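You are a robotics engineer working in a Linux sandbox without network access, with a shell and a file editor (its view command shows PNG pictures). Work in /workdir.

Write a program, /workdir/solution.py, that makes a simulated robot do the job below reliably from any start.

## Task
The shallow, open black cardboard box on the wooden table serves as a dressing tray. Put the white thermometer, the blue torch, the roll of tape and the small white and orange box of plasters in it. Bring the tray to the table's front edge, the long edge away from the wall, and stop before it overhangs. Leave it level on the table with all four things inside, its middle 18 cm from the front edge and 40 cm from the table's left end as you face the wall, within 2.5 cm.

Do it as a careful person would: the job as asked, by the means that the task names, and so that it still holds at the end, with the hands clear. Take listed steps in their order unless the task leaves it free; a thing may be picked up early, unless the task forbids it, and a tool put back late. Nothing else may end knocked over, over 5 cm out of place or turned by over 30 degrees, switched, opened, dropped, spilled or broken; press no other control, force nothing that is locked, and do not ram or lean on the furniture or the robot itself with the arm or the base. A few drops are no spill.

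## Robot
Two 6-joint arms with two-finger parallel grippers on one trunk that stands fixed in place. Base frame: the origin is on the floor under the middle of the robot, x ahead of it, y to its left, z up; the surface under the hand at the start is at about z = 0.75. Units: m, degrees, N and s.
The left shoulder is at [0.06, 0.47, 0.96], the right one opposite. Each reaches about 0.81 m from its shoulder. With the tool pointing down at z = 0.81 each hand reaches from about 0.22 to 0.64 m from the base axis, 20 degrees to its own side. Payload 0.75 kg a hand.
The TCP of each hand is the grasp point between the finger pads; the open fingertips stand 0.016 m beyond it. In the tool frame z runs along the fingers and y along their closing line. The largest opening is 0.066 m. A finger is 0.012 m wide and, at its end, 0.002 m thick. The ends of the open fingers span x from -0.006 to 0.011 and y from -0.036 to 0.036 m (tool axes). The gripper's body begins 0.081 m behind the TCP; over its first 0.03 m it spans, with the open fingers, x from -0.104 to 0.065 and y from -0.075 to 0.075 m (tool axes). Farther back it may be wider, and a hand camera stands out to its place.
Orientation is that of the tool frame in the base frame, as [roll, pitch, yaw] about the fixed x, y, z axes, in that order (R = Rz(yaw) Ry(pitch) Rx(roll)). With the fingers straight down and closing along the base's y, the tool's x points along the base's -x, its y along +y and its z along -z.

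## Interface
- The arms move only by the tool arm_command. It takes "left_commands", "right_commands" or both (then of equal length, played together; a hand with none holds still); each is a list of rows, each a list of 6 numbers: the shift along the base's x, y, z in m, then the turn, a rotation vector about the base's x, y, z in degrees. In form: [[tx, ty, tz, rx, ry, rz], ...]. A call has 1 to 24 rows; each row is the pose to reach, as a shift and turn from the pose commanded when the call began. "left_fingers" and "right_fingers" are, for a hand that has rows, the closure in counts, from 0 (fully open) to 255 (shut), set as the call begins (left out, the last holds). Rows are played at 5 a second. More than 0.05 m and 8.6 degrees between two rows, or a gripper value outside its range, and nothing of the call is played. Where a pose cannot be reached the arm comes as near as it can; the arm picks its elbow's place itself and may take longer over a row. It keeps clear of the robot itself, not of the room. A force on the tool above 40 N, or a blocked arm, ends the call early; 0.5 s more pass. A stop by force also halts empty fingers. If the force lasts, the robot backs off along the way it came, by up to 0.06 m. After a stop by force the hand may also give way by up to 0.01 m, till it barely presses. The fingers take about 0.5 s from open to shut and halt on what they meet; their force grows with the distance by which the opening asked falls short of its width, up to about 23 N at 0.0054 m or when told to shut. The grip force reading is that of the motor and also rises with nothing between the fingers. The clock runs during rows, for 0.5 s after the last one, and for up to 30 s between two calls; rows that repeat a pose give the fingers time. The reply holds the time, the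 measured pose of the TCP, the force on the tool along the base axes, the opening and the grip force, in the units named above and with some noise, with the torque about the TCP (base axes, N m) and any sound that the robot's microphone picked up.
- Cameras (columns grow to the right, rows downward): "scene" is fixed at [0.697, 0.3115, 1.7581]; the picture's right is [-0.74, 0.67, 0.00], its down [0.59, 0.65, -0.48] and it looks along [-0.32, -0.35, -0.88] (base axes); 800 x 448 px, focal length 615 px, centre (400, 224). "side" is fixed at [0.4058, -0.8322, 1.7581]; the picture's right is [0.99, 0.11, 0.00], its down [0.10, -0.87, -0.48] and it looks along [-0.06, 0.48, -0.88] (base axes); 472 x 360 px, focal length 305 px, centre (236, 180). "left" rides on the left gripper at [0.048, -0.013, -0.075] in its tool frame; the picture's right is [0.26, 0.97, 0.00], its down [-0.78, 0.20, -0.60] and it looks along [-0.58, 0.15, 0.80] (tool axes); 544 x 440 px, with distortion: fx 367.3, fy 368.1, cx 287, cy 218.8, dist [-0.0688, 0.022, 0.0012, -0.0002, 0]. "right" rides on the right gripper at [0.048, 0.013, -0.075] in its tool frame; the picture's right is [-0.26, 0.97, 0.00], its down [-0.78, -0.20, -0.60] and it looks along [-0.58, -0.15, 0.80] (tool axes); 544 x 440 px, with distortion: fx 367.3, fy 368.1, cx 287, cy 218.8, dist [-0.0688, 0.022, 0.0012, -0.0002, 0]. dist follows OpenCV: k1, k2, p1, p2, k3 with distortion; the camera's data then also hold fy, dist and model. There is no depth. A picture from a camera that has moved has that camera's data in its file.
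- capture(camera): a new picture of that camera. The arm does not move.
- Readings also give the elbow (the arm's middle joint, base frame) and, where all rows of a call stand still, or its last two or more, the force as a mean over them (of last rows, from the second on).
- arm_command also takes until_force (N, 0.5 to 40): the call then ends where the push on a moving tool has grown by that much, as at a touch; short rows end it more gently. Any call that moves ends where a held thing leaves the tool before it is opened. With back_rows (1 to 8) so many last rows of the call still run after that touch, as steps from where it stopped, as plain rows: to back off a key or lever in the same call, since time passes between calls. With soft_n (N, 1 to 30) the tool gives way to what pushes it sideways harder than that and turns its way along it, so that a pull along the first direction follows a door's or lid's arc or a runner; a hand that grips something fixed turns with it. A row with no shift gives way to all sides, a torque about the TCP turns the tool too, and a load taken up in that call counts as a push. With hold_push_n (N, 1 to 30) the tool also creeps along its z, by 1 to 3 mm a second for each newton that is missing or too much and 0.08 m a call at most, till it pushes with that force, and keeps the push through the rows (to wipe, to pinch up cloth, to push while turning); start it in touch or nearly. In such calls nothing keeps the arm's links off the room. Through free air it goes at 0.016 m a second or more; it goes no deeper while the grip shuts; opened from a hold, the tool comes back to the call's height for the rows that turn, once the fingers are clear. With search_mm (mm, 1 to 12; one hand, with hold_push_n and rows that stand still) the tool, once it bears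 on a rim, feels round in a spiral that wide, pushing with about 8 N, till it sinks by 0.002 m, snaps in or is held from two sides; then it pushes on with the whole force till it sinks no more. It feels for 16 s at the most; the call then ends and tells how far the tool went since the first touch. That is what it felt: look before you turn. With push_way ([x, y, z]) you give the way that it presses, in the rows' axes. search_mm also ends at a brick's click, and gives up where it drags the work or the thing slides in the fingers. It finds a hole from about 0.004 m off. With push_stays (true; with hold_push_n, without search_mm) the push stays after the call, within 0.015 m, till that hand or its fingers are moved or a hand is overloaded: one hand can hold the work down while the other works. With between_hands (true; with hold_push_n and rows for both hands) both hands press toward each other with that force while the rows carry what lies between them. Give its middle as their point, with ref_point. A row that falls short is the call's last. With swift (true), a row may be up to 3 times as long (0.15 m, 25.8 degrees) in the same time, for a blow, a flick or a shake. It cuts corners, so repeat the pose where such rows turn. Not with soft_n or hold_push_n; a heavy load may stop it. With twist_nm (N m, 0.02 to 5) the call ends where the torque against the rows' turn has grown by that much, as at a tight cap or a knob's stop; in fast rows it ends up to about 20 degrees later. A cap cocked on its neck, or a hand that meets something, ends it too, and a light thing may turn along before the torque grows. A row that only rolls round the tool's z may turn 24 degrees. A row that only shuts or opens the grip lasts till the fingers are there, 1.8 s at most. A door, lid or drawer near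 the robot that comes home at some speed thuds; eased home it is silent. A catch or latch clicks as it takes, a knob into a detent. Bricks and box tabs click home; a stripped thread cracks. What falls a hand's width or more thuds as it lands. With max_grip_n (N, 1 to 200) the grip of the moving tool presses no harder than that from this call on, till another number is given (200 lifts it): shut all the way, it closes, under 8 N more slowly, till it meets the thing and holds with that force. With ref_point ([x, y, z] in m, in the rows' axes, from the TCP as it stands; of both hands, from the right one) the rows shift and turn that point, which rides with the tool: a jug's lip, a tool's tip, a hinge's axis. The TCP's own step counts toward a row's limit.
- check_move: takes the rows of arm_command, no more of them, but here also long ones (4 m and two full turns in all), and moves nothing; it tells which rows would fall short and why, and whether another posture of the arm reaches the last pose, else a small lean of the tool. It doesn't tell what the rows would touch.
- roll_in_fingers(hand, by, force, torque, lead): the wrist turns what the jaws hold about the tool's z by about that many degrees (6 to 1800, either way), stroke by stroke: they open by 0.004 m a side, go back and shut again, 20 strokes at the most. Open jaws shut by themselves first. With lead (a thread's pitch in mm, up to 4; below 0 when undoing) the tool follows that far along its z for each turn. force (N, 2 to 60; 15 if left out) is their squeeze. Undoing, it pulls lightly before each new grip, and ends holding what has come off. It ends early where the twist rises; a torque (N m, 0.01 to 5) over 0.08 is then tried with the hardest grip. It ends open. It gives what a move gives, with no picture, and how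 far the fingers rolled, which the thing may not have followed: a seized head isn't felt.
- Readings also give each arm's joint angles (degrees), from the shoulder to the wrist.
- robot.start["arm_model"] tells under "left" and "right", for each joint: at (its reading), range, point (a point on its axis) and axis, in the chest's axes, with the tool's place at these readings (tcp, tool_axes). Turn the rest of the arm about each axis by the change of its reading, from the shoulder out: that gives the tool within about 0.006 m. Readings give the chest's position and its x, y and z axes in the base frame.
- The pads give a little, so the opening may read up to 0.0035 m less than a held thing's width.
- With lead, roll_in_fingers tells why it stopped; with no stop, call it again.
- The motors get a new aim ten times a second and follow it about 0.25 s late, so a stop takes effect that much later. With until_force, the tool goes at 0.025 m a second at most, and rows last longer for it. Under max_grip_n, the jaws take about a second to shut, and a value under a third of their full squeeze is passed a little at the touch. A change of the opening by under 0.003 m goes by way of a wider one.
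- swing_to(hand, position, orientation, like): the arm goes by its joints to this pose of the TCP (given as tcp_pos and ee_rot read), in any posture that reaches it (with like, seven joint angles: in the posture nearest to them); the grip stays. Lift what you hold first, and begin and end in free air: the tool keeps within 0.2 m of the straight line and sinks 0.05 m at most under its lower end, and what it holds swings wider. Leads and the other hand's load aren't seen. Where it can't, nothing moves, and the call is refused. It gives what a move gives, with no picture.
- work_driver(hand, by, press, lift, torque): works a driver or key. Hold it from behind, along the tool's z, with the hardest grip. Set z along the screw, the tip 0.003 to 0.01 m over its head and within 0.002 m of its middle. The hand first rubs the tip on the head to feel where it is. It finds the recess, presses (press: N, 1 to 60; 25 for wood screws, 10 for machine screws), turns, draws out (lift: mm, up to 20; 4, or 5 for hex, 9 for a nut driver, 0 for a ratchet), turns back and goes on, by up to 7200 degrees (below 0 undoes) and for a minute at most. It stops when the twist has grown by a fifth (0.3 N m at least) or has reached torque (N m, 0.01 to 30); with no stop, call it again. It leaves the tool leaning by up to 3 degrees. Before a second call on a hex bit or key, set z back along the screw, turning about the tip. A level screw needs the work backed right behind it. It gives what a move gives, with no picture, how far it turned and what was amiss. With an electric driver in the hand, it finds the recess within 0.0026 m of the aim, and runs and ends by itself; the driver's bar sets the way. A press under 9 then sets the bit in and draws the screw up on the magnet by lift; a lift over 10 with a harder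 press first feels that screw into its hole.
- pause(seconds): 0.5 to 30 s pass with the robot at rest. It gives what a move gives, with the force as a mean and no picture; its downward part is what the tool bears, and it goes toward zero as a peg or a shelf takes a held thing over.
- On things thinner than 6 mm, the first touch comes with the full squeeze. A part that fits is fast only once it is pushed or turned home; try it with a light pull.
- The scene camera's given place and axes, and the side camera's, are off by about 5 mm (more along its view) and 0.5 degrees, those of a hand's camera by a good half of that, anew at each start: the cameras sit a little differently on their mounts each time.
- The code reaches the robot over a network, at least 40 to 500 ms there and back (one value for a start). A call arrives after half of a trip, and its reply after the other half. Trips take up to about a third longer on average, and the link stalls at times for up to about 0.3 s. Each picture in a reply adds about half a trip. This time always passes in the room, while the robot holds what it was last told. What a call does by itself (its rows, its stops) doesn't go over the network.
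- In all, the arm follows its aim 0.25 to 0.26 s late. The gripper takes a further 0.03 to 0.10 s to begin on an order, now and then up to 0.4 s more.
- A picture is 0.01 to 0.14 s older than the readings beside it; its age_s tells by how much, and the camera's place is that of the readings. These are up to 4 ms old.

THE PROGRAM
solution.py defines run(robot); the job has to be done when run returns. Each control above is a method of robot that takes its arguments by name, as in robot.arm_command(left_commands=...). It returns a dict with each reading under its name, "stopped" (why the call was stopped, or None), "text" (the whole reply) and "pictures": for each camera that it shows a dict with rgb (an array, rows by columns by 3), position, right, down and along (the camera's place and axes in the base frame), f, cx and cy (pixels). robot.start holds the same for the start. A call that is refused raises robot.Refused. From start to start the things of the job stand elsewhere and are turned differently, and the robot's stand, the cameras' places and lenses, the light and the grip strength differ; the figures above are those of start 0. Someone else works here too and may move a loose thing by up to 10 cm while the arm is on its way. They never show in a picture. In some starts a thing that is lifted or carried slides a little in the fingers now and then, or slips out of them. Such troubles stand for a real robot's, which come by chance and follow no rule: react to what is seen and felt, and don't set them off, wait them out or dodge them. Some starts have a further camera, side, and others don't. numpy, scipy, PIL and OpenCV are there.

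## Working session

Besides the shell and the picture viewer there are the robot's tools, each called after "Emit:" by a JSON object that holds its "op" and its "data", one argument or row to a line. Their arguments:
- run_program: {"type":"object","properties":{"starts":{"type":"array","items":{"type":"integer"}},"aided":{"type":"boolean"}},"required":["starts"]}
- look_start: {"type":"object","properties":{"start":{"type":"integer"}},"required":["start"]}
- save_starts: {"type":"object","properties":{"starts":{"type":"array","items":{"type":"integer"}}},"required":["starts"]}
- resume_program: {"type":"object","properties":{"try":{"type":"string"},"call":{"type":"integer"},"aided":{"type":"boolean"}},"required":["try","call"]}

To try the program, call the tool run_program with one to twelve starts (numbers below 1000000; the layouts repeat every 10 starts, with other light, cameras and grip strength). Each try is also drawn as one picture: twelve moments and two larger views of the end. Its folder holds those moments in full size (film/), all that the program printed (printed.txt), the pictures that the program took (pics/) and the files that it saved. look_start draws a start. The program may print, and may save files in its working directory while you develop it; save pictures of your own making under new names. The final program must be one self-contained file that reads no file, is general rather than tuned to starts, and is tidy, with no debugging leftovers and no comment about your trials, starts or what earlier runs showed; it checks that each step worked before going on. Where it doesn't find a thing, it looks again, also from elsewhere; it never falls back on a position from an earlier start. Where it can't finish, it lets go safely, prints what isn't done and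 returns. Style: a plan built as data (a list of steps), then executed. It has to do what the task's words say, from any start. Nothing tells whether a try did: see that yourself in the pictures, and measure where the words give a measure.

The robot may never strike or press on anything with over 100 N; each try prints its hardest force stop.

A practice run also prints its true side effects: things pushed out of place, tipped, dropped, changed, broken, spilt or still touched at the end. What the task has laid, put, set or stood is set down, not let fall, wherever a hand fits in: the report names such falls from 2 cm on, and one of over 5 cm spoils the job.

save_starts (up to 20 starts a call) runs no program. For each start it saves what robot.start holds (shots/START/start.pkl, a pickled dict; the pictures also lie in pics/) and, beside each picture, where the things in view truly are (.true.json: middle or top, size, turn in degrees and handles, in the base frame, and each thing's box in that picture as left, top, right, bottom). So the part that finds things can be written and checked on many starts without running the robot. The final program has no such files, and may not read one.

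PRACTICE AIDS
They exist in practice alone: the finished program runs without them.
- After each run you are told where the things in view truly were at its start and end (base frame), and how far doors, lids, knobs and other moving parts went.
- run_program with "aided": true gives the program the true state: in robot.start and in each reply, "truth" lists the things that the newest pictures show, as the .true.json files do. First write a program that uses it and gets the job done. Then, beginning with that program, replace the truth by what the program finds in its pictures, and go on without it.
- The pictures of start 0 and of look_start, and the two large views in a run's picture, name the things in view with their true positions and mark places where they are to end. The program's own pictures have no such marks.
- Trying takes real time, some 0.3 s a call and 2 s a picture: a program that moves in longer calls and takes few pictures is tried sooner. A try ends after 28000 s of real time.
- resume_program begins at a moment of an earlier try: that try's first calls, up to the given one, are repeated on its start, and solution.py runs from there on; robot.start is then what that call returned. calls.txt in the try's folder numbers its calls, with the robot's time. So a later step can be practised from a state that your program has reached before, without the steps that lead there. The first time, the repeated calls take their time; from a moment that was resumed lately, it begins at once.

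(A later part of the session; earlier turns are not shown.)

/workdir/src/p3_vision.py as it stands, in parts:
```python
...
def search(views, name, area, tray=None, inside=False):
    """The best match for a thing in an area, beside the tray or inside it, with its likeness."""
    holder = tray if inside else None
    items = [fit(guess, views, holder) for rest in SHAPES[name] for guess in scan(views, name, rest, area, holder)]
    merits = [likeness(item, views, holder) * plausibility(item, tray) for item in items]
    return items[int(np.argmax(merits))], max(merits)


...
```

Emit:
{"op": "run_program", "data": {
  "starts": [20,21,22,23,24,25,26,27,28,29,30,31],
  "aided": true
}}

```text
start 20: the program ran to its end; ended at 386 s after 270 calls; force stops 0; side effects: none; picture: runs/012_start20/film.png
truly, at the start (base frame, m): digital thermometer middle [0.371, -0.186, 0.755], turned 177.0 degrees; shoe box top [0.523, -0.001, 0.754], turned -90.0 degrees; pocket torch middle [0.283, 0.115, 0.767], turned -118.0 degrees; plaster tape roll middle [0.387, -0.095, 0.762], turned -109.0 degrees; box of fabric plasters middle [0.291, -0.017, 0.802], turned 36.0 degrees; black shoe box middle [0.523, -0.001, 0.792], turned -90.0 degrees; table front strip top [0.372, -0.2, 0.75], turned -90.0 degrees; torch switch middle [0.282, 0.113, 0.784], slid to 0.0 (shut 0.0, open 0.008); thermometer button middle [0.425, -0.188, 0.762], slid to -0.0 (shut 0.0, open 0.001); long wrapped bandage middle [0.566, -0.216, 0.762]; paper scrap middle [0.628, -0.333, 0.754]; torn foil wrapper middle [0.662, -0.269, 0.753]; clear case lid middle [0.609, -0.448, 0.778], turned to -0.0 degrees (shut 0.0, open 95.0)
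truly, at the end (base frame, m): digital thermometer middle [0.412, -0.044, 0.759], turned 92.0 degrees; shoe box top [0.422, 0.005, 0.754], turned -90.0 degrees; pocket torch middle [0.438, 0.053, 0.771], turned -71.0 degrees; plaster tape roll middle [0.449, -0.043, 0.766], turned -59.0 degrees; box of fabric plasters middle [0.386, 0.081, 0.806], turned 109.0 degrees; black shoe box middle [0.422, 0.005, 0.792], turned -90.0 degrees; table front strip top [0.372, -0.2, 0.75], turned -90.0 degrees; torch switch middle [0.439, 0.051, 0.788], slid to -0.0 (shut 0.0, open 0.008); long wrapped bandage middle [0.566, -0.216, 0.762]
truly, parts that move: torch switch slides from 0 (shut) to 8 (open) mm: 0 at the start, 0 to 0 on the way, -0 at the end; thermometer button slides from 0 (shut) to 1 (open) mm: -0 at the start, -0 to -0 on the way, -0 at the end; clear case lid turns from 0 (shut) to 95 (open) degrees: -0 at the start, -0 to -0 on the way, -0 at the end; red latch turns from 0 (shut) to 70 (open) degrees: 0 at the start, 0 to 0 on the way, 0 at the end; first-aid box lid turns from 0 (shut) to 90 (open) degrees: -0 at the start, -0 to -0 on the way, -0 at the end
Done: all four things are in the tray, and the tray is at its place.

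start 21: the program ran to its end; ended at 421 s after 308 calls; force stops 0; side effects: none; picture: runs/012_start21/film.png
truly, at the start (base frame, m): digital thermometer middle [0.3, -0.264, 0.755], turned -127.0 degrees; shoe box top [0.474, 0.073, 0.754], turned -90.0 degrees; pocket torch middle [0.404, 0.301, 0.767], turned 135.0 degrees; plaster tape roll middle [0.258, -0.093, 0.762], turned -3.0 degrees; box of fabric plasters middle [0.342, 0.07, 0.802], turned 46.0 degrees; black shoe box middle [0.474, 0.073, 0.792], turned -90.0 degrees; table front strip top [0.272, -0.15, 0.75], turned -90.0 degrees; thermometer button middle [0.333, -0.221, 0.762], slid to -0.0 (shut 0.0, open 0.001); torch switch middle [0.402, 0.303, 0.784], slid to 0.0 (shut 0.0, open 0.008); long wrapped bandage middle [0.466, -0.166, 0.762]; red latch middle [0.66, -0.013, 0.848], turned to 0.0 degrees (shut 0.0, open 70.0)
truly, at the end (base frame, m): digital thermometer middle [0.321, 0.101, 0.759], turned -89.0 degrees; shoe box top [0.332, 0.053, 0.754], turned -89.0 degrees; pocket torch middle [0.344, 0.016, 0.771], turned -102.0 degrees; plaster tape roll middle [0.287, 0.11, 0.766], turned -150.0 degrees; box of fabric plasters middle [0.352, 0.13, 0.806], turned 91.0 degrees; black shoe box middle [0.332, 0.053, 0.792], turned -89.0 degrees; table front strip top [0.272, -0.15, 0.75], turned -90.0 degrees; long wrapped bandage middle [0.466, -0.166, 0.762]; clear case lid middle [0.509, -0.398, 0.778], turned to -0.0 degrees (shut 0.0, open 95.0); alcohol swab sachet middle [0.496, -0.423, 0.756]; paper scrap middle [0.528, -0.283, 0.754]; clear plastic case middle [0.509, -0.398, 0.761], turned -118.0 degrees; iodine swab sachet middle [0.52,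 -0.381, 0.758]; alcohol swab sachet middle [0.525, -0.375, 0.756]; torch switch middle [0.344, 0.014, 0.788], slid to 0.0 (shut 0.0, open 0.008)
truly, parts that move: thermometer button slides from 0 (shut) to 1 (open) mm: -0 at the start, -0 to -0 on the way, -0 at the end; torch switch slides from 0 (shut) to 8 (open) mm: 0 at the start, 0 to 0 on the way, 0 at the end; red latch turns from 0 (shut) to 70 (open) degrees: 0 at the start, 0 to 0 on the way, 0 at the end; clear case lid turns from 0 (shut) to 95 (open) degrees: -0 at the start, -0 to -0 on the way, -0 at the end; first-aid box lid turns from 0 (shut) to 90 (open) degrees: -0 at the start, -0 to -0 on the way, -0 at the end; red carry handle turns from 0 (shut) to 90 (open) degrees: -0 at the start, -0 to -0 on the way, -0 at the end
Done: all four things are in the tray, and the tray is at its place.

start 22: the program ran to its end; ended at 410 s after 262 calls; force stops 0; side effects: none; picture: runs/012_start22/film.png
truly, at the start (base frame, m): digital thermometer middle [0.325, -0.171, 0.755], turned 47.0 degrees; shoe box top [0.568, -0.042, 0.754], turned -90.0 degrees; pocket torch middle [0.337, 0.243, 0.767], turned -111.0 degrees; plaster tape roll middle [0.453, -0.098, 0.762], turned -149.0 degrees; box of fabric plasters middle [0.282, -0.061, 0.802], turned -92.0 degrees; black shoe box middle [0.568, -0.042, 0.792], turned -90.0 degrees; table front strip top [0.372, -0.25, 0.75], turned -90.0 degrees; long wrapped bandage middle [0.566, -0.266, 0.762]; torch switch middle [0.337, 0.24, 0.784], slid to 0.0 (shut 0.0, open 0.008); torn foil wrapper middle [0.662, -0.319, 0.753]; paper scrap middle [0.628, -0.383, 0.754]; torn paper sleeve middle [0.691, -0.286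, 0.754]; red latch middle [0.76, -0.113, 0.848], turned to 0.0 degrees (shut 0.0, open 70.0)
truly, at the end (base frame, m): digital thermometer middle [0.429, -0.099, 0.759], turned 92.0 degrees; shoe box top [0.423, -0.047, 0.754], turned -89.0 degrees; pocket torch middle [0.44, -0.004, 0.771], turned 131.0 degrees; plaster tape roll middle [0.468, -0.096, 0.766], turned -167.0 degrees; box of fabric plasters middle [0.394, -0.131, 0.806], turned -99.0 degrees; black shoe box middle [0.423, -0.047, 0.792], turned -89.0 degrees; table front strip top [0.372, -0.25, 0.75], turned -90.0 degrees; long wrapped bandage middle [0.566, -0.266, 0.762]; torch switch middle [0.438, -0.002, 0.788], slid to 0.0 (shut 0.0, open 0.008)
truly, parts that move: torch switch slides from 0 (shut) to 8 (open) mm: 0 at the start, 0 to 0 on the way, 0 at the end; red latch turns from 0 (shut) to 70 (open) degrees: 0 at the start, 0 to 0 on the way, 0 at the end; thermometer button slides from 0 (shut) to 1 (open) mm: -0 at the start, -0 to -0 on the way, -0 at the end; clear case lid turns from 0 (shut) to 95 (open) degrees: -0 at the start, -0 to -0 on the way, -0 at the end; first-aid box lid turns from 0 (shut) to 90 (open) degrees: -0 at the start, -0 to -0 on the way, -0 at the end; red carry handle turns from 0 (shut) to 90 (open) degrees: -0 at the start, -0 to -0 on the way, -0 at the end
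Done: all four things are in the tray, and the tray is at its place.

start 23: the program ran to its end; ended at 522 s after 288 calls; force stops 0; side effects: none; picture: runs/012_start23/film.png
truly, at the start (base frame, m): digital thermometer middle [0.363, -0.321, 0.755], turned 71.0 degrees; shoe box top [0.518, -0.009, 0.754], turned -90.0 degrees; pocket torch middle [0.365, 0.244, 0.767], turned -86.0 degrees; plaster tape roll middle [0.399, -0.089, 0.762], turned 48.0 degrees; box of fabric plasters middle [0.268, 0.045, 0.802], turned -29.0 degrees; black shoe box middle [0.518, -0.009, 0.792], turned -90.0 degrees; table front strip top [0.322, -0.25, 0.75], turned -90.0 degrees; torch switch middle [0.365, 0.241, 0.784], slid to 0.0 (shut 0.0, open 0.008); long wrapped bandage middle [0.516, -0.266, 0.762]; thermometer button middle [0.345, -0.371, 0.762], slid to -0.0 (shut 0.0, open 0.001); torn foil wrapper middle [0.612, -0.319, 0.753]; paper scrap middle [0.578, -0.383, 0.754]; torn paper sleeve middle [0.641, -0.286, 0.754]; red latch middle [0.71, -0.113, 0.848], turned to 0.0 degrees (shut 0.0, open 70.0); clear case lid middle [0.56, -0.498, 0.778], turned to -0.0 degrees (shut 0.0, open 95.0); iodine swab sachet middle [0.57, -0.481, 0.758]
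truly, at the end (base frame, m): digital thermometer middle [0.367, -0.096, 0.759], turned 85.0 degrees; shoe box top [0.372, -0.047, 0.754], turned -90.0 degrees; pocket torch middle [0.373, 0.01, 0.771], turned -1.0 degrees; plaster tape roll middle [0.405, -0.085, 0.766], turned 97.0 degrees; box of fabric plasters middle [0.352, 0.053, 0.806], turned -6.0 degrees; black shoe box middle [0.372, -0.047, 0.792], turned -90.0 degrees; table front strip top [0.322, -0.25, 0.75], turned -90.0 degrees; long wrapped bandage middle [0.516, -0.266, 0.762]; torch switch middle [0.376, 0.011, 0.788], slid to 0.0 (shut 0.0, open 0.008)
truly, parts that move: torch switch slides from 0 (shut) to 8 (open) mm: 0 at the start, 0 to 0 on the way, 0 at the end; thermometer button slides from 0 (shut) to 1 (open) mm: -0 at the start, -0 to -0 on the way, -0 at the end; red latch turns from 0 (shut) to 70 (open) degrees: 0 at the start, 0 to 0 on the way, 0 at the end; clear case lid turns from 0 (shut) to 95 (open) degrees: -0 at the start, -0 to -0 on the way, -0 at the end; first-aid box lid turns from 0 (shut) to 90 (open) degrees: -0 at the start, -0 to -0 on the way, -0 at the end; red carry handle turns from 0 (shut) to 90 (open) degrees: -0 at the start, -0 to -0 on the way, -0 at the end
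Done: all four things are in the tray, and the tray is at its place.

start 24: the program ran to its end; ended at 372 s after 254 calls; force stops 0; side effects: none; picture: runs/012_start24/film.png
truly, at the start (base frame, m): digital thermometer middle [0.365, -0.127, 0.755], turned -11.0 degrees; shoe box top [0.52, 0.006, 0.754], turned -90.0 degrees; pocket torch middle [0.478, 0.215, 0.767], turned 59.0 degrees; plaster tape roll middle [0.484, -0.325, 0.762], turned 111.0 degrees; box of fabric plasters middle [0.289, -0.033, 0.802], turned -163.0 degrees; black shoe box middle [0.52, 0.006, 0.792], turned -90.0 degrees; table front strip top [0.372, -0.25, 0.75], turned -90.0 degrees; torch switch middle [0.479, 0.217, 0.784], slid to 0.0 (shut 0.0, open 0.008); thermometer button middle [0.313, -0.116, 0.762], slid to -0.0 (shut 0.0, open 0.001); long wrapped bandage middle [0.566, -0.266, 0.762]; long gauze roll middle [0.718, 0.09, 0.763]
truly, at the end (base frame, m): digital thermometer middle [0.43, -0.101, 0.759], turned -128.0 degrees; shoe box top [0.425, -0.047, 0.754], turned -90.0 degrees; pocket torch middle [0.425, 0.005, 0.771], turned -93.0 degrees; plaster tape roll middle [0.397, -0.083, 0.766], turned 20.0 degrees; box of fabric plasters middle [0.441, -0.134, 0.806], turned -128.0 degrees; black shoe box middle [0.425, -0.047, 0.792], turned -90.0 degrees; table front strip top [0.372, -0.25, 0.75], turned -90.0 degrees; long wrapped bandage middle [0.566, -0.266, 0.762]; torch switch middle [0.424, 0.003, 0.788], slid to -0.0 (shut 0.0, open 0.008)
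truly, parts that move: torch switch slides from 0 (shut) to 8 (open) mm: 0 at the start, 0 to 0 on the way, -0 at the end; thermometer button slides from 0 (shut) to 1 (open) mm: -0 at the start, -0 to -0 on the way, -0 at the end; clear case lid turns from 0 (shut) to 95 (open) degrees: -0 at the start, -0 to -0 on the way, -0 at the end; red latch turns from 0 (shut) to 70 (open) degrees: 0 at the start, 0 to 0 on the way, 0 at the end; first-aid box lid turns from 0 (shut) to 90 (open) degrees: -0 at the start, -0 to -0 on the way, -0 at the end; red carry handle turns from 0 (shut) to 90 (open) degrees: -0 at the start, -0 to -0 on the way, -0 at the end; carton flap turns from 0 (shut) to 88 (open) degrees: -0 at the start, -0 to -0 on the way, -0 at the end
Done: all four things are in the tray, and the tray is at its place.

start 25: the program ran to its end; ended at 466 s after 296 calls; force stops 0; side effects: plaster box was dropped, not set down; box of fabric plasters was let fall 6 cm into its place; picture: runs/012_start25/film.png
truly, at the start (base frame, m): digital thermometer middle [0.279, -0.281, 0.755], turned 131.0 degrees; shoe box top [0.489, 0.065, 0.754], turned -90.0 degrees; pocket torch middle [0.32, 0.071, 0.767], turned 17.0 degrees; plaster tape roll middle [0.388, -0.193, 0.762], turned 130.0 degrees; box of fabric plasters middle [0.406, -0.116, 0.802], turned -94.0 degrees; black shoe box middle [0.489, 0.065, 0.792], turned -90.0 degrees; table front strip top [0.322, -0.25, 0.75], turned -90.0 degrees; torch switch middle [0.322, 0.071, 0.784], slid to 0.0 (shut 0.0, open 0.008); thermometer button middle [0.315, -0.321, 0.762], slid to -0.0 (shut 0.0, open 0.001); long wrapped bandage middle [0.516, -0.266, 0.762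]; torn foil wrapper middle [0.612, -0.319, 0.753]; paper scrap middle [0.578, -0.383, 0.754]; torn paper sleeve middle [0.641, -0.286, 0.754]; red latch middle [0.71, -0.113, 0.848], turned to 0.0 degrees (shut 0.0, open 70.0); clear case lid middle [0.559, -0.498, 0.778], turned to -0.0 degrees (shut 0.0, open 95.0); iodine swab sachet middle [0.57, -0.481, 0.758]
truly, at the end (base frame, m): digital thermometer middle [0.369, -0.09, 0.759], turned 87.0 degrees; shoe box top [0.374, -0.044, 0.754], turned -90.0 degrees; pocket torch middle [0.374, 0.001, 0.771], turned -144.0 degrees; plaster tape roll middle [0.413, -0.057, 0.766], turned 178.0 degrees; box of fabric plasters middle [0.344, -0.12, 0.806], turned -93.0 degrees; black shoe box middle [0.374, -0.044, 0.792], turned -90.0 degrees; table front strip top [0.322, -0.25, 0.75], turned -90.0 degrees; long wrapped bandage middle [0.516, -0.266, 0.762]; torch switch middle [0.372, -0.001, 0.788], slid to -0.0 (shut 0.0, open 0.008)
truly, parts that move: torch switch slides from 0 (shut) to 8 (open) mm: 0 at the start, 0 to 0 on the way, -0 at the end; thermometer button slides from 0 (shut) to 1 (open) mm: -0 at the start, -0 to -0 on the way, -0 at the end; red latch turns from 0 (shut) to 70 (open) degrees: 0 at the start, 0 to 0 on the way, 0 at the end; clear case lid turns from 0 (shut) to 95 (open) degrees: -0 at the start, -0 to -0 on the way, -0 at the end; first-aid box lid turns from 0 (shut) to 90 (open) degrees: -0 at the start, -0 to -0 on the way, -0 at the end; red carry handle turns from 0 (shut) to 90 (open) degrees: -0 at the start, -0 to -0 on the way, -0 at the end
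put the plasters in the tray: a move was stopped (stopped in row 3 (right hand): the held thing left the tool; the commanded pose is now the measured one)
Done: all four things are in the tray, and the tray is at its place.

start 26: the program ran to its end; ended at 439 s after 309 calls; force stops 0; side effects: none; picture: runs/012_start26/film.png
truly, at the start (base frame, m): digital thermometer middle [0.275, -0.286, 0.755], turned -74.0 degrees; shoe box top [0.532, 0.069, 0.754], turned -90.0 degrees; pocket torch middle [0.398, 0.334, 0.767], turned -49.0 degrees; plaster tape roll middle [0.342, -0.053, 0.762], turned -62.0 degrees; box of fabric plasters middle [0.39, 0.101, 0.802], turned -37.0 degrees; black shoe box middle [0.532, 0.069, 0.792], turned -90.0 degrees; table front strip top [0.322, -0.15, 0.75], turned -90.0 degrees; thermometer button middle [0.26, -0.235, 0.762], slid to -0.0 (shut 0.0, open 0.001); long wrapped bandage middle [0.516, -0.166, 0.762]; torch switch middle [0.399, 0.332, 0.784], slid to 0.0 (shut 0.0, open 0.008); paper scrap middle [0.578, -0.283, 0.754]; torn foil wrapper middle [0.612, -0.219, 0.753]; torn paper sleeve middle [0.641, -0.186, 0.754]; clear case lid middle [0.559, -0.398, 0.778], turned to -0.0 degrees (shut 0.0, open 95.0); red latch middle [0.71, -0.013, 0.848], turned to 0.0 degrees (shut 0.0, open 70.0); iodine swab sachet middle [0.57, -0.381, 0.758]
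truly, at the end (base frame, m): digital thermometer middle [0.364, 0.108, 0.759], turned -87.0 degrees; shoe box top [0.373, 0.056, 0.754], turned -90.0 degrees; pocket torch middle [0.401, 0.106, 0.771], turned -85.0 degrees; plaster tape roll middle [0.328, 0.104, 0.766], turned 153.0 degrees; box of fabric plasters middle [0.353, 0.025, 0.806], turned -30.0 degrees; black shoe box middle [0.373, 0.056, 0.792], turned -90.0 degrees; table front strip top [0.322, -0.15, 0.75], turned -90.0 degrees; torch switch middle [0.401, 0.104, 0.788], slid to 0.0 (shut 0.0, open 0.008); long wrapped bandage middle [0.516, -0.166, 0.762]; clear case lid middle [0.559, -0.398, 0.778], turned to -0.0 degrees (shut 0.0, open 95.0); alcohol swab sachet middle [0.546, -0.423, 0.756]
truly, parts that move: thermometer button slides from 0 (shut) to 1 (open) mm: -0 at the start, -0 to -0 on the way, -0 at the end; torch switch slides from 0 (shut) to 8 (open) mm: 0 at the start, 0 to 0 on the way, 0 at the end; clear case lid turns from 0 (shut) to 95 (open) degrees: -0 at the start, -0 to -0 on the way, -0 at the end; red latch turns from 0 (shut) to 70 (open) degrees: 0 at the start, 0 to 0 on the way, 0 at the end; first-aid box lid turns from 0 (shut) to 90 (open) degrees: -0 at the start, -0 to -0 on the way, -0 at the end; red carry handle turns from 0 (shut) to 90 (open) degrees: -0 at the start, -0 to -0 on the way, -0 at the end
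Done: all four things are in the tray, and the tray is at its place.

start 27: the program ran to its end; ended at 643 s after 368 calls; force stops 0; side effects: none; picture: runs/012_start27/film.png
truly, at the start (base frame, m): digital thermometer middle [0.344, -0.143, 0.755], turned 177.0 degrees; shoe box top [0.516, 0.09, 0.754], turned -90.0 degrees; pocket torch middle [0.296, 0.142, 0.767], turned -17.0 degrees; plaster tape roll middle [0.442, -0.259, 0.762], turned 144.0 degrees; box of fabric plasters middle [0.313, 0.026, 0.802], turned 34.0 degrees; black shoe box middle [0.516, 0.09, 0.792], turned -90.0 degrees; table front strip top [0.322, -0.25, 0.75], turned -90.0 degrees; thermometer button middle [0.398, -0.146, 0.762], slid to -0.0 (shut 0.0, open 0.001); torch switch middle [0.299, 0.141, 0.784], slid to 0.0 (shut 0.0, open 0.008); long wrapped bandage middle [0.516, -0.266, 0.762]; red latch middle [0.71, -0.113, 0.848], turned to 0.0 degrees (shut 0.0, open 70.0); torn foil wrapper middle [0.612, -0.319, 0.753]; torn paper sleeve middle [0.641, -0.286, 0.754]; paper scrap middle [0.578, -0.383, 0.754]; long gauze roll middle [0.668, 0.09, 0.763]
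truly, at the end (base frame, m): digital thermometer middle [0.363, -0.001, 0.759], turned -86.0 degrees; shoe box top [0.373, -0.046, 0.754], turned -90.0 degrees; pocket torch middle [0.399, 0.004, 0.771], turned -87.0 degrees; plaster tape roll middle [0.385, -0.092, 0.766], turned -54.0 degrees; box of fabric plasters middle [0.329, 0.032, 0.806], turned -90.0 degrees; black shoe box middle [0.373, -0.046, 0.792], turned -90.0 degrees; table front strip top [0.322, -0.25, 0.75], turned -90.0 degrees; long wrapped bandage middle [0.516, -0.266, 0.762]; torch switch middle [0.4, 0.002, 0.788], slid to 0.0 (shut 0.0, open 0.008)
truly, parts that move: thermometer button slides from 0 (shut) to 1 (open) mm: -0 at the start, -0 to -0 on the way, -0 at the end; torch switch slides from 0 (shut) to 8 (open) mm: 0 at the start, 0 to 0 on the way, 0 at the end; red latch turns from 0 (shut) to 70 (open) degrees: 0 at the start, 0 to 0 on the way, 0 at the end; clear case lid turns from 0 (shut) to 95 (open) degrees: -0 at the start, -0 to -0 on the way, -0 at the end; first-aid box lid turns from 0 (shut) to 90 (open) degrees: -0 at the start, -0 to -0 on the way, -0 at the end; red carry handle turns from 0 (shut) to 90 (open) degrees: -0 at the start, -0 to -0 on the way, -0 at the end
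Done: all four things are in the tray, and the tray is at its place.

start 28: the program ran to its end; ended at 541 s after 357 calls; force stops 0; side effects: none; picture: runs/012_start28/film.png
truly, at the start (base frame, m): digital thermometer middle [0.287, -0.335, 0.755], turned 85.0 degrees; shoe box top [0.485, 0.09, 0.754], turned -90.0 degrees; pocket torch middle [0.273, 0.341, 0.767], turned 128.0 degrees; plaster tape roll middle [0.375, -0.293, 0.762], turned -126.0 degrees; box of fabric plasters middle [0.35, -0.124, 0.802], turned 87.0 degrees; black shoe box middle [0.485, 0.09, 0.792], turned -90.0 degrees; table front strip top [0.272, -0.2, 0.75], turned -90.0 degrees; long wrapped bandage middle [0.466, -0.216, 0.762]; torch switch middle [0.271, 0.343, 0.784], slid to 0.0 (shut 0.0, open 0.008); thermometer button middle [0.283, -0.388, 0.762], slid to -0.0 (shut 0.0, open 0.001); torn foil wrapper middle [0.562, -0.269, 0.753]; paper scrap middle [0.528, -0.333, 0.754]; red latch middle [0.66, -0.063, 0.848], turned to 0.0 degrees (shut 0.0, open 70.0); torn paper sleeve middle [0.591, -0.236, 0.754]; long gauze roll middle [0.619, 0.14, 0.763]
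truly, at the end (base frame, m): digital thermometer middle [0.321, 0.073, 0.759], turned 133.0 degrees; shoe box top [0.329, 0.003, 0.754], turned -90.0 degrees; pocket torch middle [0.33, -0.032, 0.771], turned -82.0 degrees; plaster tape roll middle [0.285, 0.048, 0.766], turned 74.0 degrees; box of fabric plasters middle [0.298, -0.07, 0.806], turned 91.0 degrees; black shoe box middle [0.329, 0.003, 0.792], turned -90.0 degrees; table front strip top [0.272, -0.2, 0.75], turned -90.0 degrees; long wrapped bandage middle [0.466, -0.216, 0.762]; torch switch middle [0.331, -0.034, 0.788], slid to -0.0 (shut 0.0, open 0.008); clear case lid middle [0.509, -0.448, 0.778], turned to -0.0 degrees (shut 0.0, open 95.0); paper scrap middle [0.528, -0.333, 0.754]; thermometer button middle [0.357, 0.034, 0.766], slid to -0.0 (shut 0.0, open 0.001); iodine swab sachet middle [0.52, -0.431, 0.758]; clear plastic case middle [0.509, -0.448, 0.761], turned -118.0 degrees; alcohol swab sachet middle [0.525, -0.425, 0.756]; alcohol swab sachet middle [0.496, -0.473, 0.756]
truly, parts that move: torch switch slides from 0 (shut) to 8 (open) mm: 0 at the start, 0 to 0 on the way, -0 at the end; thermometer button slides from 0 (shut) to 1 (open) mm: -0 at the start, -0 to -0 on the way, -0 at the end; red latch turns from 0 (shut) to 70 (open) degrees: 0 at the start, 0 to 0 on the way, 0 at the end; clear case lid turns from 0 (shut) to 95 (open) degrees: -0 at the start, -0 to -0 on the way, -0 at the end; first-aid box lid turns from 0 (shut) to 90 (open) degrees: -0 at the start, -0 to -0 on the way, -0 at the end; red carry handle turns from 0 (shut) to 90 (open) degrees: -0 at the start, -0 to -0 on the way, -0 at the end
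Done: all four things are in the tray, and the tray is at its place.

start 29: the program ran to its end; ended at 418 s after 276 calls; force stops 0; side effects: none; picture: runs/012_start29/film.png
truly, at the start (base frame, m): digital thermometer middle [0.227, -0.346, 0.755], turned -114.0 degrees; shoe box top [0.501, -0.013, 0.754], turned -90.0 degrees; pocket torch middle [0.3, 0.24, 0.767], turned 38.0 degrees; plaster tape roll middle [0.43, -0.351, 0.762], turned -177.0 degrees; box of fabric plasters middle [0.211, -0.023, 0.802], turned 88.0 degrees; black shoe box middle [0.501, -0.013, 0.792], turned -90.0 degrees; table front strip top [0.322, -0.3, 0.75], turned -90.0 degrees; long wrapped bandage middle [0.516, -0.316, 0.762]; torch switch middle [0.302, 0.242, 0.784], slid to 0.0 (shut 0.0, open 0.008); torn foil wrapper middle [0.612, -0.369, 0.753]; paper scrap middle [0.578, -0.433, 0.754]; torn paper sleeve middle [0.641, -0.336, 0.754]; red latch middle [0.71, -0.163, 0.848], turned to 0.0 degrees (shut 0.0, open 70.0); clear case lid middle [0.559, -0.548, 0.778], turned to -0.0 degrees (shut 0.0, open 95.0); alcohol swab sachet middle [0.575, -0.525, 0.756]; iodine swab sachet middle [0.57, -0.531, 0.758]
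truly, at the end (base frame, m): digital thermometer middle [0.365, -0.124, 0.759], turned 85.0 degrees; shoe box top [0.371, -0.096, 0.754], turned -90.0 degrees; pocket torch middle [0.382, -0.037, 0.771], turned 131.0 degrees; plaster tape roll middle [0.399, -0.133, 0.766], turned 40.0 degrees; box of fabric plasters middle [0.325, -0.176, 0.806], turned -99.0 degrees; black shoe box middle [0.371, -0.096, 0.792], turned -90.0 degrees; table front strip top [0.322, -0.3, 0.75], turned -90.0 degrees; thermometer button middle [0.361, -0.177, 0.766], slid to -0.0 (shut 0.0, open 0.001); long wrapped bandage middle [0.516, -0.316, 0.762]
truly, parts that move: torch switch slides from 0 (shut) to 8 (open) mm: 0 at the start, 0 to 0 on the way, 0 at the end; red latch turns from 0 (shut) to 70 (open) degrees: 0 at the start, 0 to 0 on the way, 0 at the end; clear case lid turns from 0 (shut) to 95 (open) degrees: -0 at the start, -0 to -0 on the way, -0 at the end; thermometer button slides from 0 (shut) to 1 (open) mm: -0 at the start, -0 to -0 on the way, -0 at the end; first-aid box lid turns from 0 (shut) to 90 (open) degrees: -0 at the start, -0 to -0 on the way, -0 at the end; red carry handle turns from 0 (shut) to 90 (open) degrees: -0 at the start, -0 to -0 on the way, -0 at the end
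Done: all four things are in the tray, and the tray is at its place.

start 30: the program ran to its end; ended at 354 s after 277 calls; force stops 0; side effects: none; picture: runs/012_start30/film.png
truly, at the start (base frame, m): digital thermometer middle [0.371, -0.186, 0.755], turned 177.0 degrees; shoe box top [0.523, -0.001, 0.754], turned -90.0 degrees; pocket torch middle [0.283, 0.115, 0.767], turned -118.0 degrees; plaster tape roll middle [0.387, -0.095, 0.762], turned -109.0 degrees; box of fabric plasters middle [0.291, -0.017, 0.802], turned 36.0 degrees; black shoe box middle [0.523, -0.001, 0.792], turned -90.0 degrees; table front strip top [0.372, -0.2, 0.75], turned -90.0 degrees; thermometer button middle [0.425, -0.188, 0.762], slid to -0.0 (shut 0.0, open 0.001); long wrapped bandage middle [0.566, -0.216, 0.762]
truly, at the end (base frame, m): digital thermometer middle [0.405, -0.046, 0.759], turned 89.0 degrees; shoe box top [0.421, 0.002, 0.754], turned -91.0 degrees; pocket torch middle [0.435, 0.057, 0.771], turned -76.0 degrees; plaster tape roll middle [0.44, -0.05, 0.766], turned -117.0 degrees; box of fabric plasters middle [0.392, 0.082, 0.806], turned 104.0 degrees; black shoe box middle [0.421, 0.002, 0.792], turned -91.0 degrees; table front strip top [0.372, -0.2, 0.75], turned -90.0 degrees; torch switch middle [0.435, 0.055, 0.788], slid to -0.0 (shut 0.0, open 0.008); long wrapped bandage middle [0.566, -0.216, 0.762]
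truly, parts that move: thermometer button slides from 0 (shut) to 1 (open) mm: -0 at the start, -0 to -0 on the way, -0 at the end; torch switch slides from 0 (shut) to 8 (open) mm: 0 at the start, 0 to 0 on the way, -0 at the end; clear case lid turns from 0 (shut) to 95 (open) degrees: -0 at the start, -0 to -0 on the way, -0 at the end; red latch turns from 0 (shut) to 70 (open) degrees: 0 at the start, 0 to 0 on the way, 0 at the end; first-aid box lid turns from 0 (shut) to 90 (open) degrees: -0 at the start, -0 to -0 on the way, -0 at the end; red carry handle turns from 0 (shut) to 90 (open) degrees: -0 at the start, -0 to -0 on the way, -0 at the end
Done: all four things are in the tray, and the tray is at its place.

start 31: the program ran to its end; ended at 497 s after 303 calls; force stops 0; side effects: none; picture: runs/012_start31/film.png
truly, at the start (base frame, m): digital thermometer middle [0.3, -0.264, 0.755], turned -127.0 degrees; shoe box top [0.474, 0.073, 0.754], turned -90.0 degrees; pocket torch middle [0.404, 0.301, 0.767], turned 135.0 degrees; plaster tape roll middle [0.258, -0.093, 0.762], turned -3.0 degrees; box of fabric plasters middle [0.342, 0.07, 0.802], turned 46.0 degrees; black shoe box middle [0.474, 0.073, 0.792], turned -90.0 degrees; table front strip top [0.272, -0.15, 0.75], turned -90.0 degrees; thermometer button middle [0.333, -0.221, 0.762], slid to -0.0 (shut 0.0, open 0.001); long wrapped bandage middle [0.466, -0.166, 0.762]; torch switch middle [0.402, 0.303, 0.784], slid to 0.0 (shut 0.0, open 0.008); torn foil wrapper middle [0.562, -0.219, 0.753]; paper scrap middle [0.528, -0.283, 0.754]; torn paper sleeve middle [0.591, -0.186, 0.754]; red latch middle [0.66, -0.013, 0.848], turned to 0.0 degrees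 (shut 0.0, open 70.0); long gauze roll middle [0.619, 0.19, 0.763]; clear case lid middle [0.509, -0.398, 0.778], turned to -0.0 degrees (shut 0.0, open 95.0)
truly, at the end (base frame, m): digital thermometer middle [0.326, 0.101, 0.759], turned -90.0 degrees; shoe box top [0.33, 0.053, 0.754], turned -90.0 degrees; pocket torch middle [0.332, 0.006, 0.771], turned 149.0 degrees; plaster tape roll middle [0.366, 0.109, 0.766], turned 95.0 degrees; box of fabric plasters middle [0.297, 0.134, 0.806], turned 90.0 degrees; black shoe box middle [0.33, 0.053, 0.792], turned -90.0 degrees; table front strip top [0.272, -0.15, 0.75], turned -90.0 degrees; long wrapped bandage middle [0.466, -0.166, 0.762]; clear case lid middle [0.509, -0.398, 0.778], turned to -0.0 degrees (shut 0.0, open 95.0); paper scrap middle [0.528, -0.283, 0.754]; alcohol swab sachet middle [0.496, -0.423, 0.756]; torch switch middle [0.33, 0.007, 0.788], slid to 0.0 (shut 0.0, open 0.008); clear plastic case middle [0.509, -0.398, 0.761], turned -118.0 degrees; iodine swab sachet middle [0.52, -0.381, 0.758]; alcohol swab sachet middle [0.525, -0.375, 0.756]; torn foil wrapper middle [0.562, -0.219, 0.753]
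truly, parts that move: thermometer button slides from 0 (shut) to 1 (open) mm: -0 at the start, -0 to -0 on the way, -0 at the end; torch switch slides from 0 (shut) to 8 (open) mm: 0 at the start, 0 to 0 on the way, 0 at the end; red latch turns from 0 (shut) to 70 (open) degrees: 0 at the start, 0 to 0 on the way, 0 at the end; clear case lid turns from 0 (shut) to 95 (open) degrees: -0 at the start, -0 to -0 on the way, -0 at the end; first-aid box lid turns from 0 (shut) to 90 (open) degrees: -0 at the start, -0 to -0 on the way, -0 at the end; red carry handle turns from 0 (shut) to 90 (open) degrees: -0 at the start, -0 to -0 on the way, -0 at the end
Done: all four things are in the tray, and the tray is at its place.
```

```bash
cd /workdir/dev; python3 summ.py '012_*'; cd ..; awk '/plan.*plast/{f=1} f' runs/012_start25/log.txt | cut -c1-175 | head -64; cat runs/012_start25/printed.txt; ls runs/012_start25
```

```text
start20 [23.8 find plasters] theR1.2 torL1.2 tapR2.2 plaL0.7 miss100 miss2
start21 theRr0.1 theL0.2 torL1.5 tapL1.6 plaL0.2 miss143 miss1
start22 theR2.6 torL5.5 tapR3.0 plaR0.7 miss146 miss1
start23 theR0.9 <rec2 therm moved 100> <rec2 therm lyin err 100 m0.00> theR0.9 <rec4 therm moved 100> <rec4 therm lyin err 49 m0.07> [75.1 find thermometer] theR0.9 <take:therm left 7.5> torL1.3 tapR1.3 plaL0.8 miss150 miss2
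start24 theR2.1 torL1.5 tapR2.9 plaR0.8 <set_:plast held off [ -9.   0. -16.] t13> miss108 miss0
start25 theR2.4 torL0.6 tapRr0.0 tapL1.1 plaR0.9 <set_:plast held off [ -1.   6. -21.] t5> !!361.9 #231 STOPPED stopped in row 3 (right hand): the held thing left the tool; the commanded pose is now the measured one !!363.6 #231 TROUBLE put the plasters in the tray a move was stopped (stopped in row 3 (right hand): the held thing left the tool; the commanded pose is [363.6 let_go ] [367.6 find plasters] miss163 miss2
start26 theRr0.1 theL0.5 torL2.1 tapL1.7 plaL0.9 miss159 miss4
start27 theRr0.7 theL1.1 torL1.6 <rec12 torch moved 58> <rec12 torch lyin err 58 m0.00> torL1.7 <rec14 torch moved 58> torL1.5 tapRr1.0 tapL1.7 plaL0.7 miss197 miss1
start28 theRr0.0 theL0.2 torL0.8 tapRr0.0 tapL0.7 plaR1.0 miss177 miss4
start29 theR1.8 torL1.9 <rec7 torch moved 86> <rec7 torch lyin err 86 m0.00> torL1.6 <rec9 torch moved 86> torL1.6 tapR0.8 plaR3.3 miss153 miss3
start30 [20.7 find plasters] theR1.2 <rec3 therm moved 91> <rec3 therm lyin err 91 m0.00> theR1.5 <rec5 therm moved 91> theR1.2 torL1.4 tapR1.8 <set_:tape left -4.5> plaL0.7 miss100 miss4
start31 theRr0.1 theL0.2 <take:therm left 6.7> torL1.5 tapL0.4 <take:tape left -4.1> plaL0.4 miss145 miss0
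 318.1 #204    plan right tray_zone c0.9 al4 h84 pit-27/0 gap13/12 plast/stan*(456,-12,86) tilt0 lift3
 318.1 #204 > aim plasters
            mv l [ 351.  336. 1080.] err [ 4.6  2.6 15.1] 2.0 F [12. -5.  5.] w66.3 [ 22. -10.   0.  97.   4.  89. -43.]
            mv r [389. -77. 945.] err [ 1.  -0.9 -0.7] 0.6 F [-11. -14.  -2.] w65.7 [ 51.  27.   0.  76.  -2.  68. 139.]
 331.8 #210    rec20 [34, 35] tray/leve(491,66,90) -> tray/leve(488,70,89) 0.92 true(485,72,792,-90,t0)
 331.8 #210    rec21 [34] plast/stan(407,-116,86) -> plast/stan(406,-119,86) 0.83 true(406,-116,802,-94,t0)
 334.3 #211    fingers r 51 -> 51.0 N 0.1
            mv r [ 405. -125.  901.] err [ -2.9   2.4 -15.4] 1.7 F [14. 12. -5.] w51.0 [ 38.  23.   0.  98.  28.  46. 112.]
            mv r [ 405. -125.  888.] err [1.3 0.4 0.5] 0.6 F [14. 11. -3.] w51.0 [ 37.  22.   0.  98.  29.  45. 111.]
 338.5 #215    rec22 [36] plast/stan(406,-119,86) -> plast/stan(406,-118,86) 0.81 true(406,-116,802,-94,t0)
 338.5 #215 > take plasters
            mv r [ 405. -125.  886.] err [ 0.5 -1.3  0.6] 0.4 F [14.  9. -3.] w51.0 [ 37.  22.   0.  99.  30.  44. 110.]
            mv r [ 405. -125.  877.] err [ 0.8 -0.9  7.1] 1.1 F [10.  6.  0.] w51.0 [ 37.  22.   0. 100.  30.  43. 109.]
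            mv r [ 405. -125.  870.] err [-0.2 -1.   9.8] 0.8 F [-5. -5.  4.] w51.0 [ 37.  23.   0. 100.  30.  43. 108.]
            mv r [ 405. -125.  864.] err [0.7 0.7 2.5] 0.4 F [-0. -1.  5.] w51.0 [ 38.  24.   0. 100.  31.  42. 108.]
            mv r [ 405. -125.  859.] err [0.1 0.3 0.4] 0.4 F [-0. -2.  5.] w51.0 [ 38.  25.   0. 100.  32.  40. 107.]
            mv r [ 405. -125.  855.] err [-2.5  0.1 -2.5] 0.5 F [-10.  -6.   2.] w51.0 [ 38.  26.   0. 100.  32.  41. 106.]
            mv r [ 405. -125.  851.] err [-2.   0.3 -1.3] 0.6 F [-10.  -8.   4.] w51.0 [ 38.  26.   0. 100.  32.  40. 106.]
 346.9 #222    lower left -1.3 err [-2.   0.3 -1.3] 0.6 F [-10.  -8.   4.]
 351.1 #223    fingers r 0 -> 25.0 N 9.5
            mv r [ 406. -124.  986.] err [ -0.6  -0.4 -20.1] 2.0 F [-0.  2. -9.] w25.0 [ 37.  17.   0.  90.  23.  59. 120.]
            mv r [ 406. -124.  986.] err [ 1.9 -0.3  0.8] 0.4 F [ 1.  1. -8.] w24.8 [ 37.  16.   0.  88.  23.  60. 121.]
 355.1 #225 > set_down plasters
            mv r [447. -26. 984.] err [-0.4 -1.2 13.9] 2.3 F [-17. -15.  -6.] w24.7 [ 43.  33.   0.  59.  19.  67. 130.]
 358.8 #228    rec23 [37] tray/leve(491,66,90) -> tray/leve(489,71,90) 0.90 true(485,72,792,-90,t0)
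 358.8 #228    held expected [448.8 -19.8 951.8] 86 true(448,-14,931,-94,t5)
            mv r [456. -18. 946.] err [-3.  -0.5  0.1] 0.6 F [-14. -14.  -2.] w24.7 [ 43.  39.   0.  58.  20.  64. 130.]
            mv r [456. -18. 942.] err [0.1 2.5 2.7] 0.7 F [2. 3. 4.] w24.7 [ 43.  39.   0.  58.  20.  63. 129.]
 361.9 #231 STOPPED stopped in row 3 (right hand): the held thing left the tool; the commanded pose is now the measured one
 363.6 #231 TROUBLE put the plasters in the tray a move was stopped (stopped in row 3 (right hand): the held thing left the tool; the commanded pose is now the measured one)
 363.6 #231 > let_go
 367.6 #233    fingers r 51 -> 50.2 N 0.1
 367.6 #233 > find plasters
 369.2 #234    fingers r 66 -> 66.0 N 0.1
            mv r [ 355.  -84. 1034.] err [1.6 1.7 6.7] 1.0 F [15. 20.  5.] w66.0 [55. 24.  0. 61. -5. 91.  7.]
            mv r [ 351. -300. 1080.] err [ 0.   0.5 11. ] 1.5 F [12.  8.  5.] w66.0 [ 27.  -7.   0.  93.   6.  89. -44.]
            mv l [ 355.   91. 1023.] err [-2.1  2.7  0.4] 0.7 F [-9. 14. -6.] w66.3 [54. 18.  0. 75. -4. 78.  7.]
 384.7 #244    rec24 [38, 39, 40, 41] tray/leve(491,66,90) -> tray/leve(488,71,90) 0.86 true(485,72,792,-90,t0)
 384.7 #244      search 4 plast/lyin(681,88,61) 0.22
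 384.7 #244      search 4 plast/stan*(459,-4,86) 0.76
 384.7 #244 > measure_tray
            mv l [ 390.  167. 1010.] err [  2.6  -4.4 -10.9] 1.5 F [ 14. -13.   3.] w66.3 [44. 14.  0. 85. -2. 73. -3.]
            mv l [ 351.  336. 1080.] err [ 3.9 -1.9  8.8] 1.5 F [12. -6.  4.] w66.3 [ 23. -10.   0.  98.   4.  87. -42.]
            mv r [ 464. -118.  976.] err [-3.8 -5.3 -0.7] 0.6 F [-13. -11.  -2.] w66.0 [ 37.  23.   0.  78.  14.  61. -60.]
 397.5 #253    rec25 [42, 43, 44, 45] tray/leve(491,66,90) -> tray/leve(488,71,90) 0.88 true(485,72,792,-90,t0)
 397.5 #253    tray miss 163 goal [375.1 -45.7 750. ]
 397.5 #253    pull c0.5 left [414.4  59.7 825.2] [-112.9 -117.     0. ]
 397.5 #253    pull c2.9 right [512.1 -57.3 823.9] [-112.9 -117.     0. ]
            mv r [ 348. -300. 1080.] err [ 3.8  4.4 -1.4] 1.1 F [12.  8.  4.] w66.0 [ 29.  -6.   0.  95.   4.  87. -44.]
 404.6 #255    fingers l 28 -> 28.4 N 0.1
            mv l [414.  60. 915.] err [-6.8  3.1  0.1] 0.4 F [-11.  13.  -0.] w28.4 [ 46.  32.   0.  74.  10.  64. -50.]
            mv l [414.  60. 867.] err [ 1.4 -1.5  4. ] 0.9 F [ 1. -2.  6.] w28.4 [ 46.  37.   0.  75.  11.  58. -53.]
            mv l [414.  60. 867.] err [ 0.8 -0.6 -0. ] 0.4 F [ 0. -1.  4.] w28.4 [ 46.  37.   0.  75.  11.  58. -53.]
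 411.9 #260    rec26 [46] tray/leve(488,71,90) -> tray/leve(487,72,90) 0.84 true(485,72,792,-90,t0)
            mv l [414.  60. 860.] err [-0.3  1.1  0.4] 0.2 F [-4.  4.  3.] w28.4 [ 46.  38.   0.  75.  11.  57. -53.]
            mv l [414.  60. 851.] err [ 0.1  1.4 -1.2] 0.6 F [-5.  4.  3.] w28.4 [ 46.  39.   0.  75.  11.  57. -53.]
            mv l [414.  60. 844.] err [ 1.6 -0.3  2.2] 0.5 F [ 1. -1.  5.] w28.4 [ 46.  39.   0.  76.  11.  55. -53.]
            mv l [414.  60. 838.] err [-0.5 -0.5  0.5] 0.5 F [1. 0. 5.] w28.4 [ 46.  39.   0.  76.  12.  54. -54.]
            mv l [414.  60. 833.] err [-1.5  1.1 -3.3] 0.5 F [-8. 10.  2.] w28.4 [ 46.  40.   0.  76.  12.  54. -54.]
            mv l [414.  60. 827.] err [-1.2  0.8 -0.5] 0.6 F [-11.  10.   2.] w28.4 [ 46.  41.   0.  76.  12.  54. -54.]
            mv l [414.  60. 825.] err [ 1.3 -1.1  0.3] 0.3 F [-2.  2.  4.] w28.4 [ 46.  41.   0.  76.  12.  53. -54.]
 419.9 #267    lower left 0.3 err [ 1.3 -1.1  0.3] 0.3 F [-2.  2.  4.]
 423.0 #268    fingers l 0 -> 2.4 N 20.6
            mv l [402.  47. 825.] err [ 7.7  5.2 -0.1] 0.6 F [3. 1. 3.] w2.4 [ 47.  41.   0.  76.  11.  52. -52.]
put the plasters in the tray: a move was stopped (stopped in row 3 (right hand): the held thing left the tool; the commanded pose is now the measured one)
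Done: all four things are in the tray, and the tray is at its place.
calls.txt
film
film.png
log.txt
pics
printed.txt
rec.pkl
solution.py
```

```bash
cd /workdir/dev; cat > slides.py <<'EOF'
import sys,re,glob,numpy as np
for d in sorted(sum((glob.glob('/workdir/runs/'+a) for a in sys.argv[1:]),[])):
    o=[]
    for l in open(d+'/log.txt'):
        if '> set_down' in l: n=l.split()[-1][:3]
        if ' plan ' in l: h=re.search(r' h(\S+)',l)[1]
        if 'fingers' in l and ' 0 ->' in l: N=l.split()[-1]
        if 'held expected' in l and 'true' in l:
            e=np.array(re.search(r'\[(.*?)\]',l)[1].split(),float);T=re.search(r'true\((.*?),t(\d+)',l);tr=np.array(T[1].split(',')[:3],float)
            o.append(f"{n} h{h} {float(N):.0f}N "+('?' if 'old' in l else f"{tr[2]-e[2]:+.0f}/{T[2]}°"))
    print(d.split('start')[-1],' | '.join(o))
EOF
python3 slides.py '008*' '009*' '01*'
```

```text
0 
1 the h0 26N +1/6° | tor h6 26N -2/4° | tap h7 25N +2/2° | pla h80 26N +1/4°
2 the h0 33N +1/4° | tap h11 33N +0/9° | pla h73 33N +1/2° | tor h5 33N -1/4° | tor h8 33N -2/3°
3 the h0 33N +2/0° | tor h7 33N -2/5° | tap h11 33N +2/5° | pla h76 33N +1/2° | tor h5 33N -6/3° | tor h8 33N -3/8°
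4 the h0 33N +17/4° | tor h6 33N -8/2° | tap h8 33N +26/7° | pla h85 31N -10/7°
5 the h0 33N -2/6° | tor h5 33N -2/4° | tap h8 33N -12/11° | pla h81 34N -3/2°
6 the h0 33N -3/2° | the h0 33N -1/5° | tor h8 33N -0/12° | tap h9 33N +0/5° | pla h79 33N -7/7° | tap h10 33N +0/2° | tap h13 33N +1/3° | tap h12 33N +0/8°
7 the h0 33N +1/3° | the h0 33N -1/5° | tor h5 34N -5/4° | tap h7 33N +2/2° | tap h13 33N +1/2° | pla h80 33N -0/6°
8 the h0 26N +3/8° | tor h5 26N -2/2° | tap h7 26N -5/11°
9 the h0 27N -1/8° | tor h6 28N -3/7° | tap h6 27N -6/3° | pla h86 27N -2/3°
18 the h-2 15N +3/2° | the h-2 15N +1/3° | tap h7 16N +3/0° | tap h8 16N +1/4° | pla h71 10N +1/3° | tor h9 17N -4/17°
10 the h-2 16N +0/6° | tor h8 19N -1/7° | tap h11 12N -1/12° | pla h83 9N -0/1°
11 the h-2 14N -2/4° | the h-2 14N -1/1° | tor h7 18N -2/3° | tap h12 14N +1/5° | pla h74 9N +1/2°
12 the h-2 13N +0/8° | tor h8 19N -2/9° | tap h12 15N +0/8° | pla h81 9N +2/3°
13 the h-2 13N +2/4° | tor h8 20N -4/2° | tap h12 16N +0/3° | pla h73 8N +2/3°
14 the h-2 15N -0/9° | tor h8 18N -2/6° | tap h13 15N +3/15° | pla h84 9N -1/1°
15 the h-2 13N -0/9° | tor h9 19N -3/3° | tap h11 13N -0/6° | pla h84 9N -0/3°
16 the h-2 13N -1/3° | the h-2 13N +1/4° | tor h9 19N -2/10° | tap h8 13N +0/6° | pla h77 9N +1/4°
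17 the h-2 16N +2/4° | the h-2 12N -1/4° | tor h7 19N -2/10° | tap h10 12N +2/3° | tap h7 13N +0/2° | pla h81 8N -0/3°
19 the h-2 14N +2/10° | tor h8 19N -2/6° | tap h13 13N +1/6° | pla h84 10N +1/3°
20 the h-2 12N +1/4° | tor h8 16N -2/7° | tap h13 13N +1/9° | pla h82 9N +0/3°
21 the h-2 16N -0/3° | the h-2 12N +2/1° | tor h8 18N -5/13° | tap h8 16N +2/2° | pla h70 10N +2/2°
22 the h-2 14N +2/9° | tor h9 19N -2/19° | tap h13 15N +1/16° | pla h82 9N -6/6°
23 the h-2 12N +2/4° | tor h8 18N -4/6° | tap h11 12N -0/5° | pla h84 8N +2/3°
24 the h-2 12N -0/7° | tor h8 18N -2/8° | tap h10 13N +3/10° | pla h82 9N -16/13°
25 the h-2 13N -10/17° | tor h7 19N -2/4° | tap h7 13N -1/3° | tap h12 13N -1/3° | pla h84 10N -21/5°
26 the h-2 13N -1/2° | the h-2 13N -3/2° | tor h9 20N -2/14° | tap h10 12N +0/8° | pla h69 9N -3/1°
27 the h-2 16N +2/3° | the h-2 13N -1/3° | tor h9 18N -2/9° | tap h13 13N +2/7° | tap h13 13N -0/6° | pla h84 10N +0/2°
28 the h-2 13N +3/1° | the h-2 16N +2/5° | tor h9 18N -3/1° | tap h7 12N +2/0° | tap h11 16N +1/7° | pla h80 9N -0/3°
29 the h-2 13N -3/12° | tor h8 18N -2/7° | tap h11 13N +1/3° | pla h84 9N -3/5°
30 the h-2 14N +1/2° | tor h8 18N -1/10° | tap h7 14N +0/10° | pla h81 9N -1/4°
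31 the h-2 13N +0/2° | the h-2 16N +1/2° | tor h7 20N -2/3° | tap h9 12N +2/2° | pla h84 9N +1/3°
```

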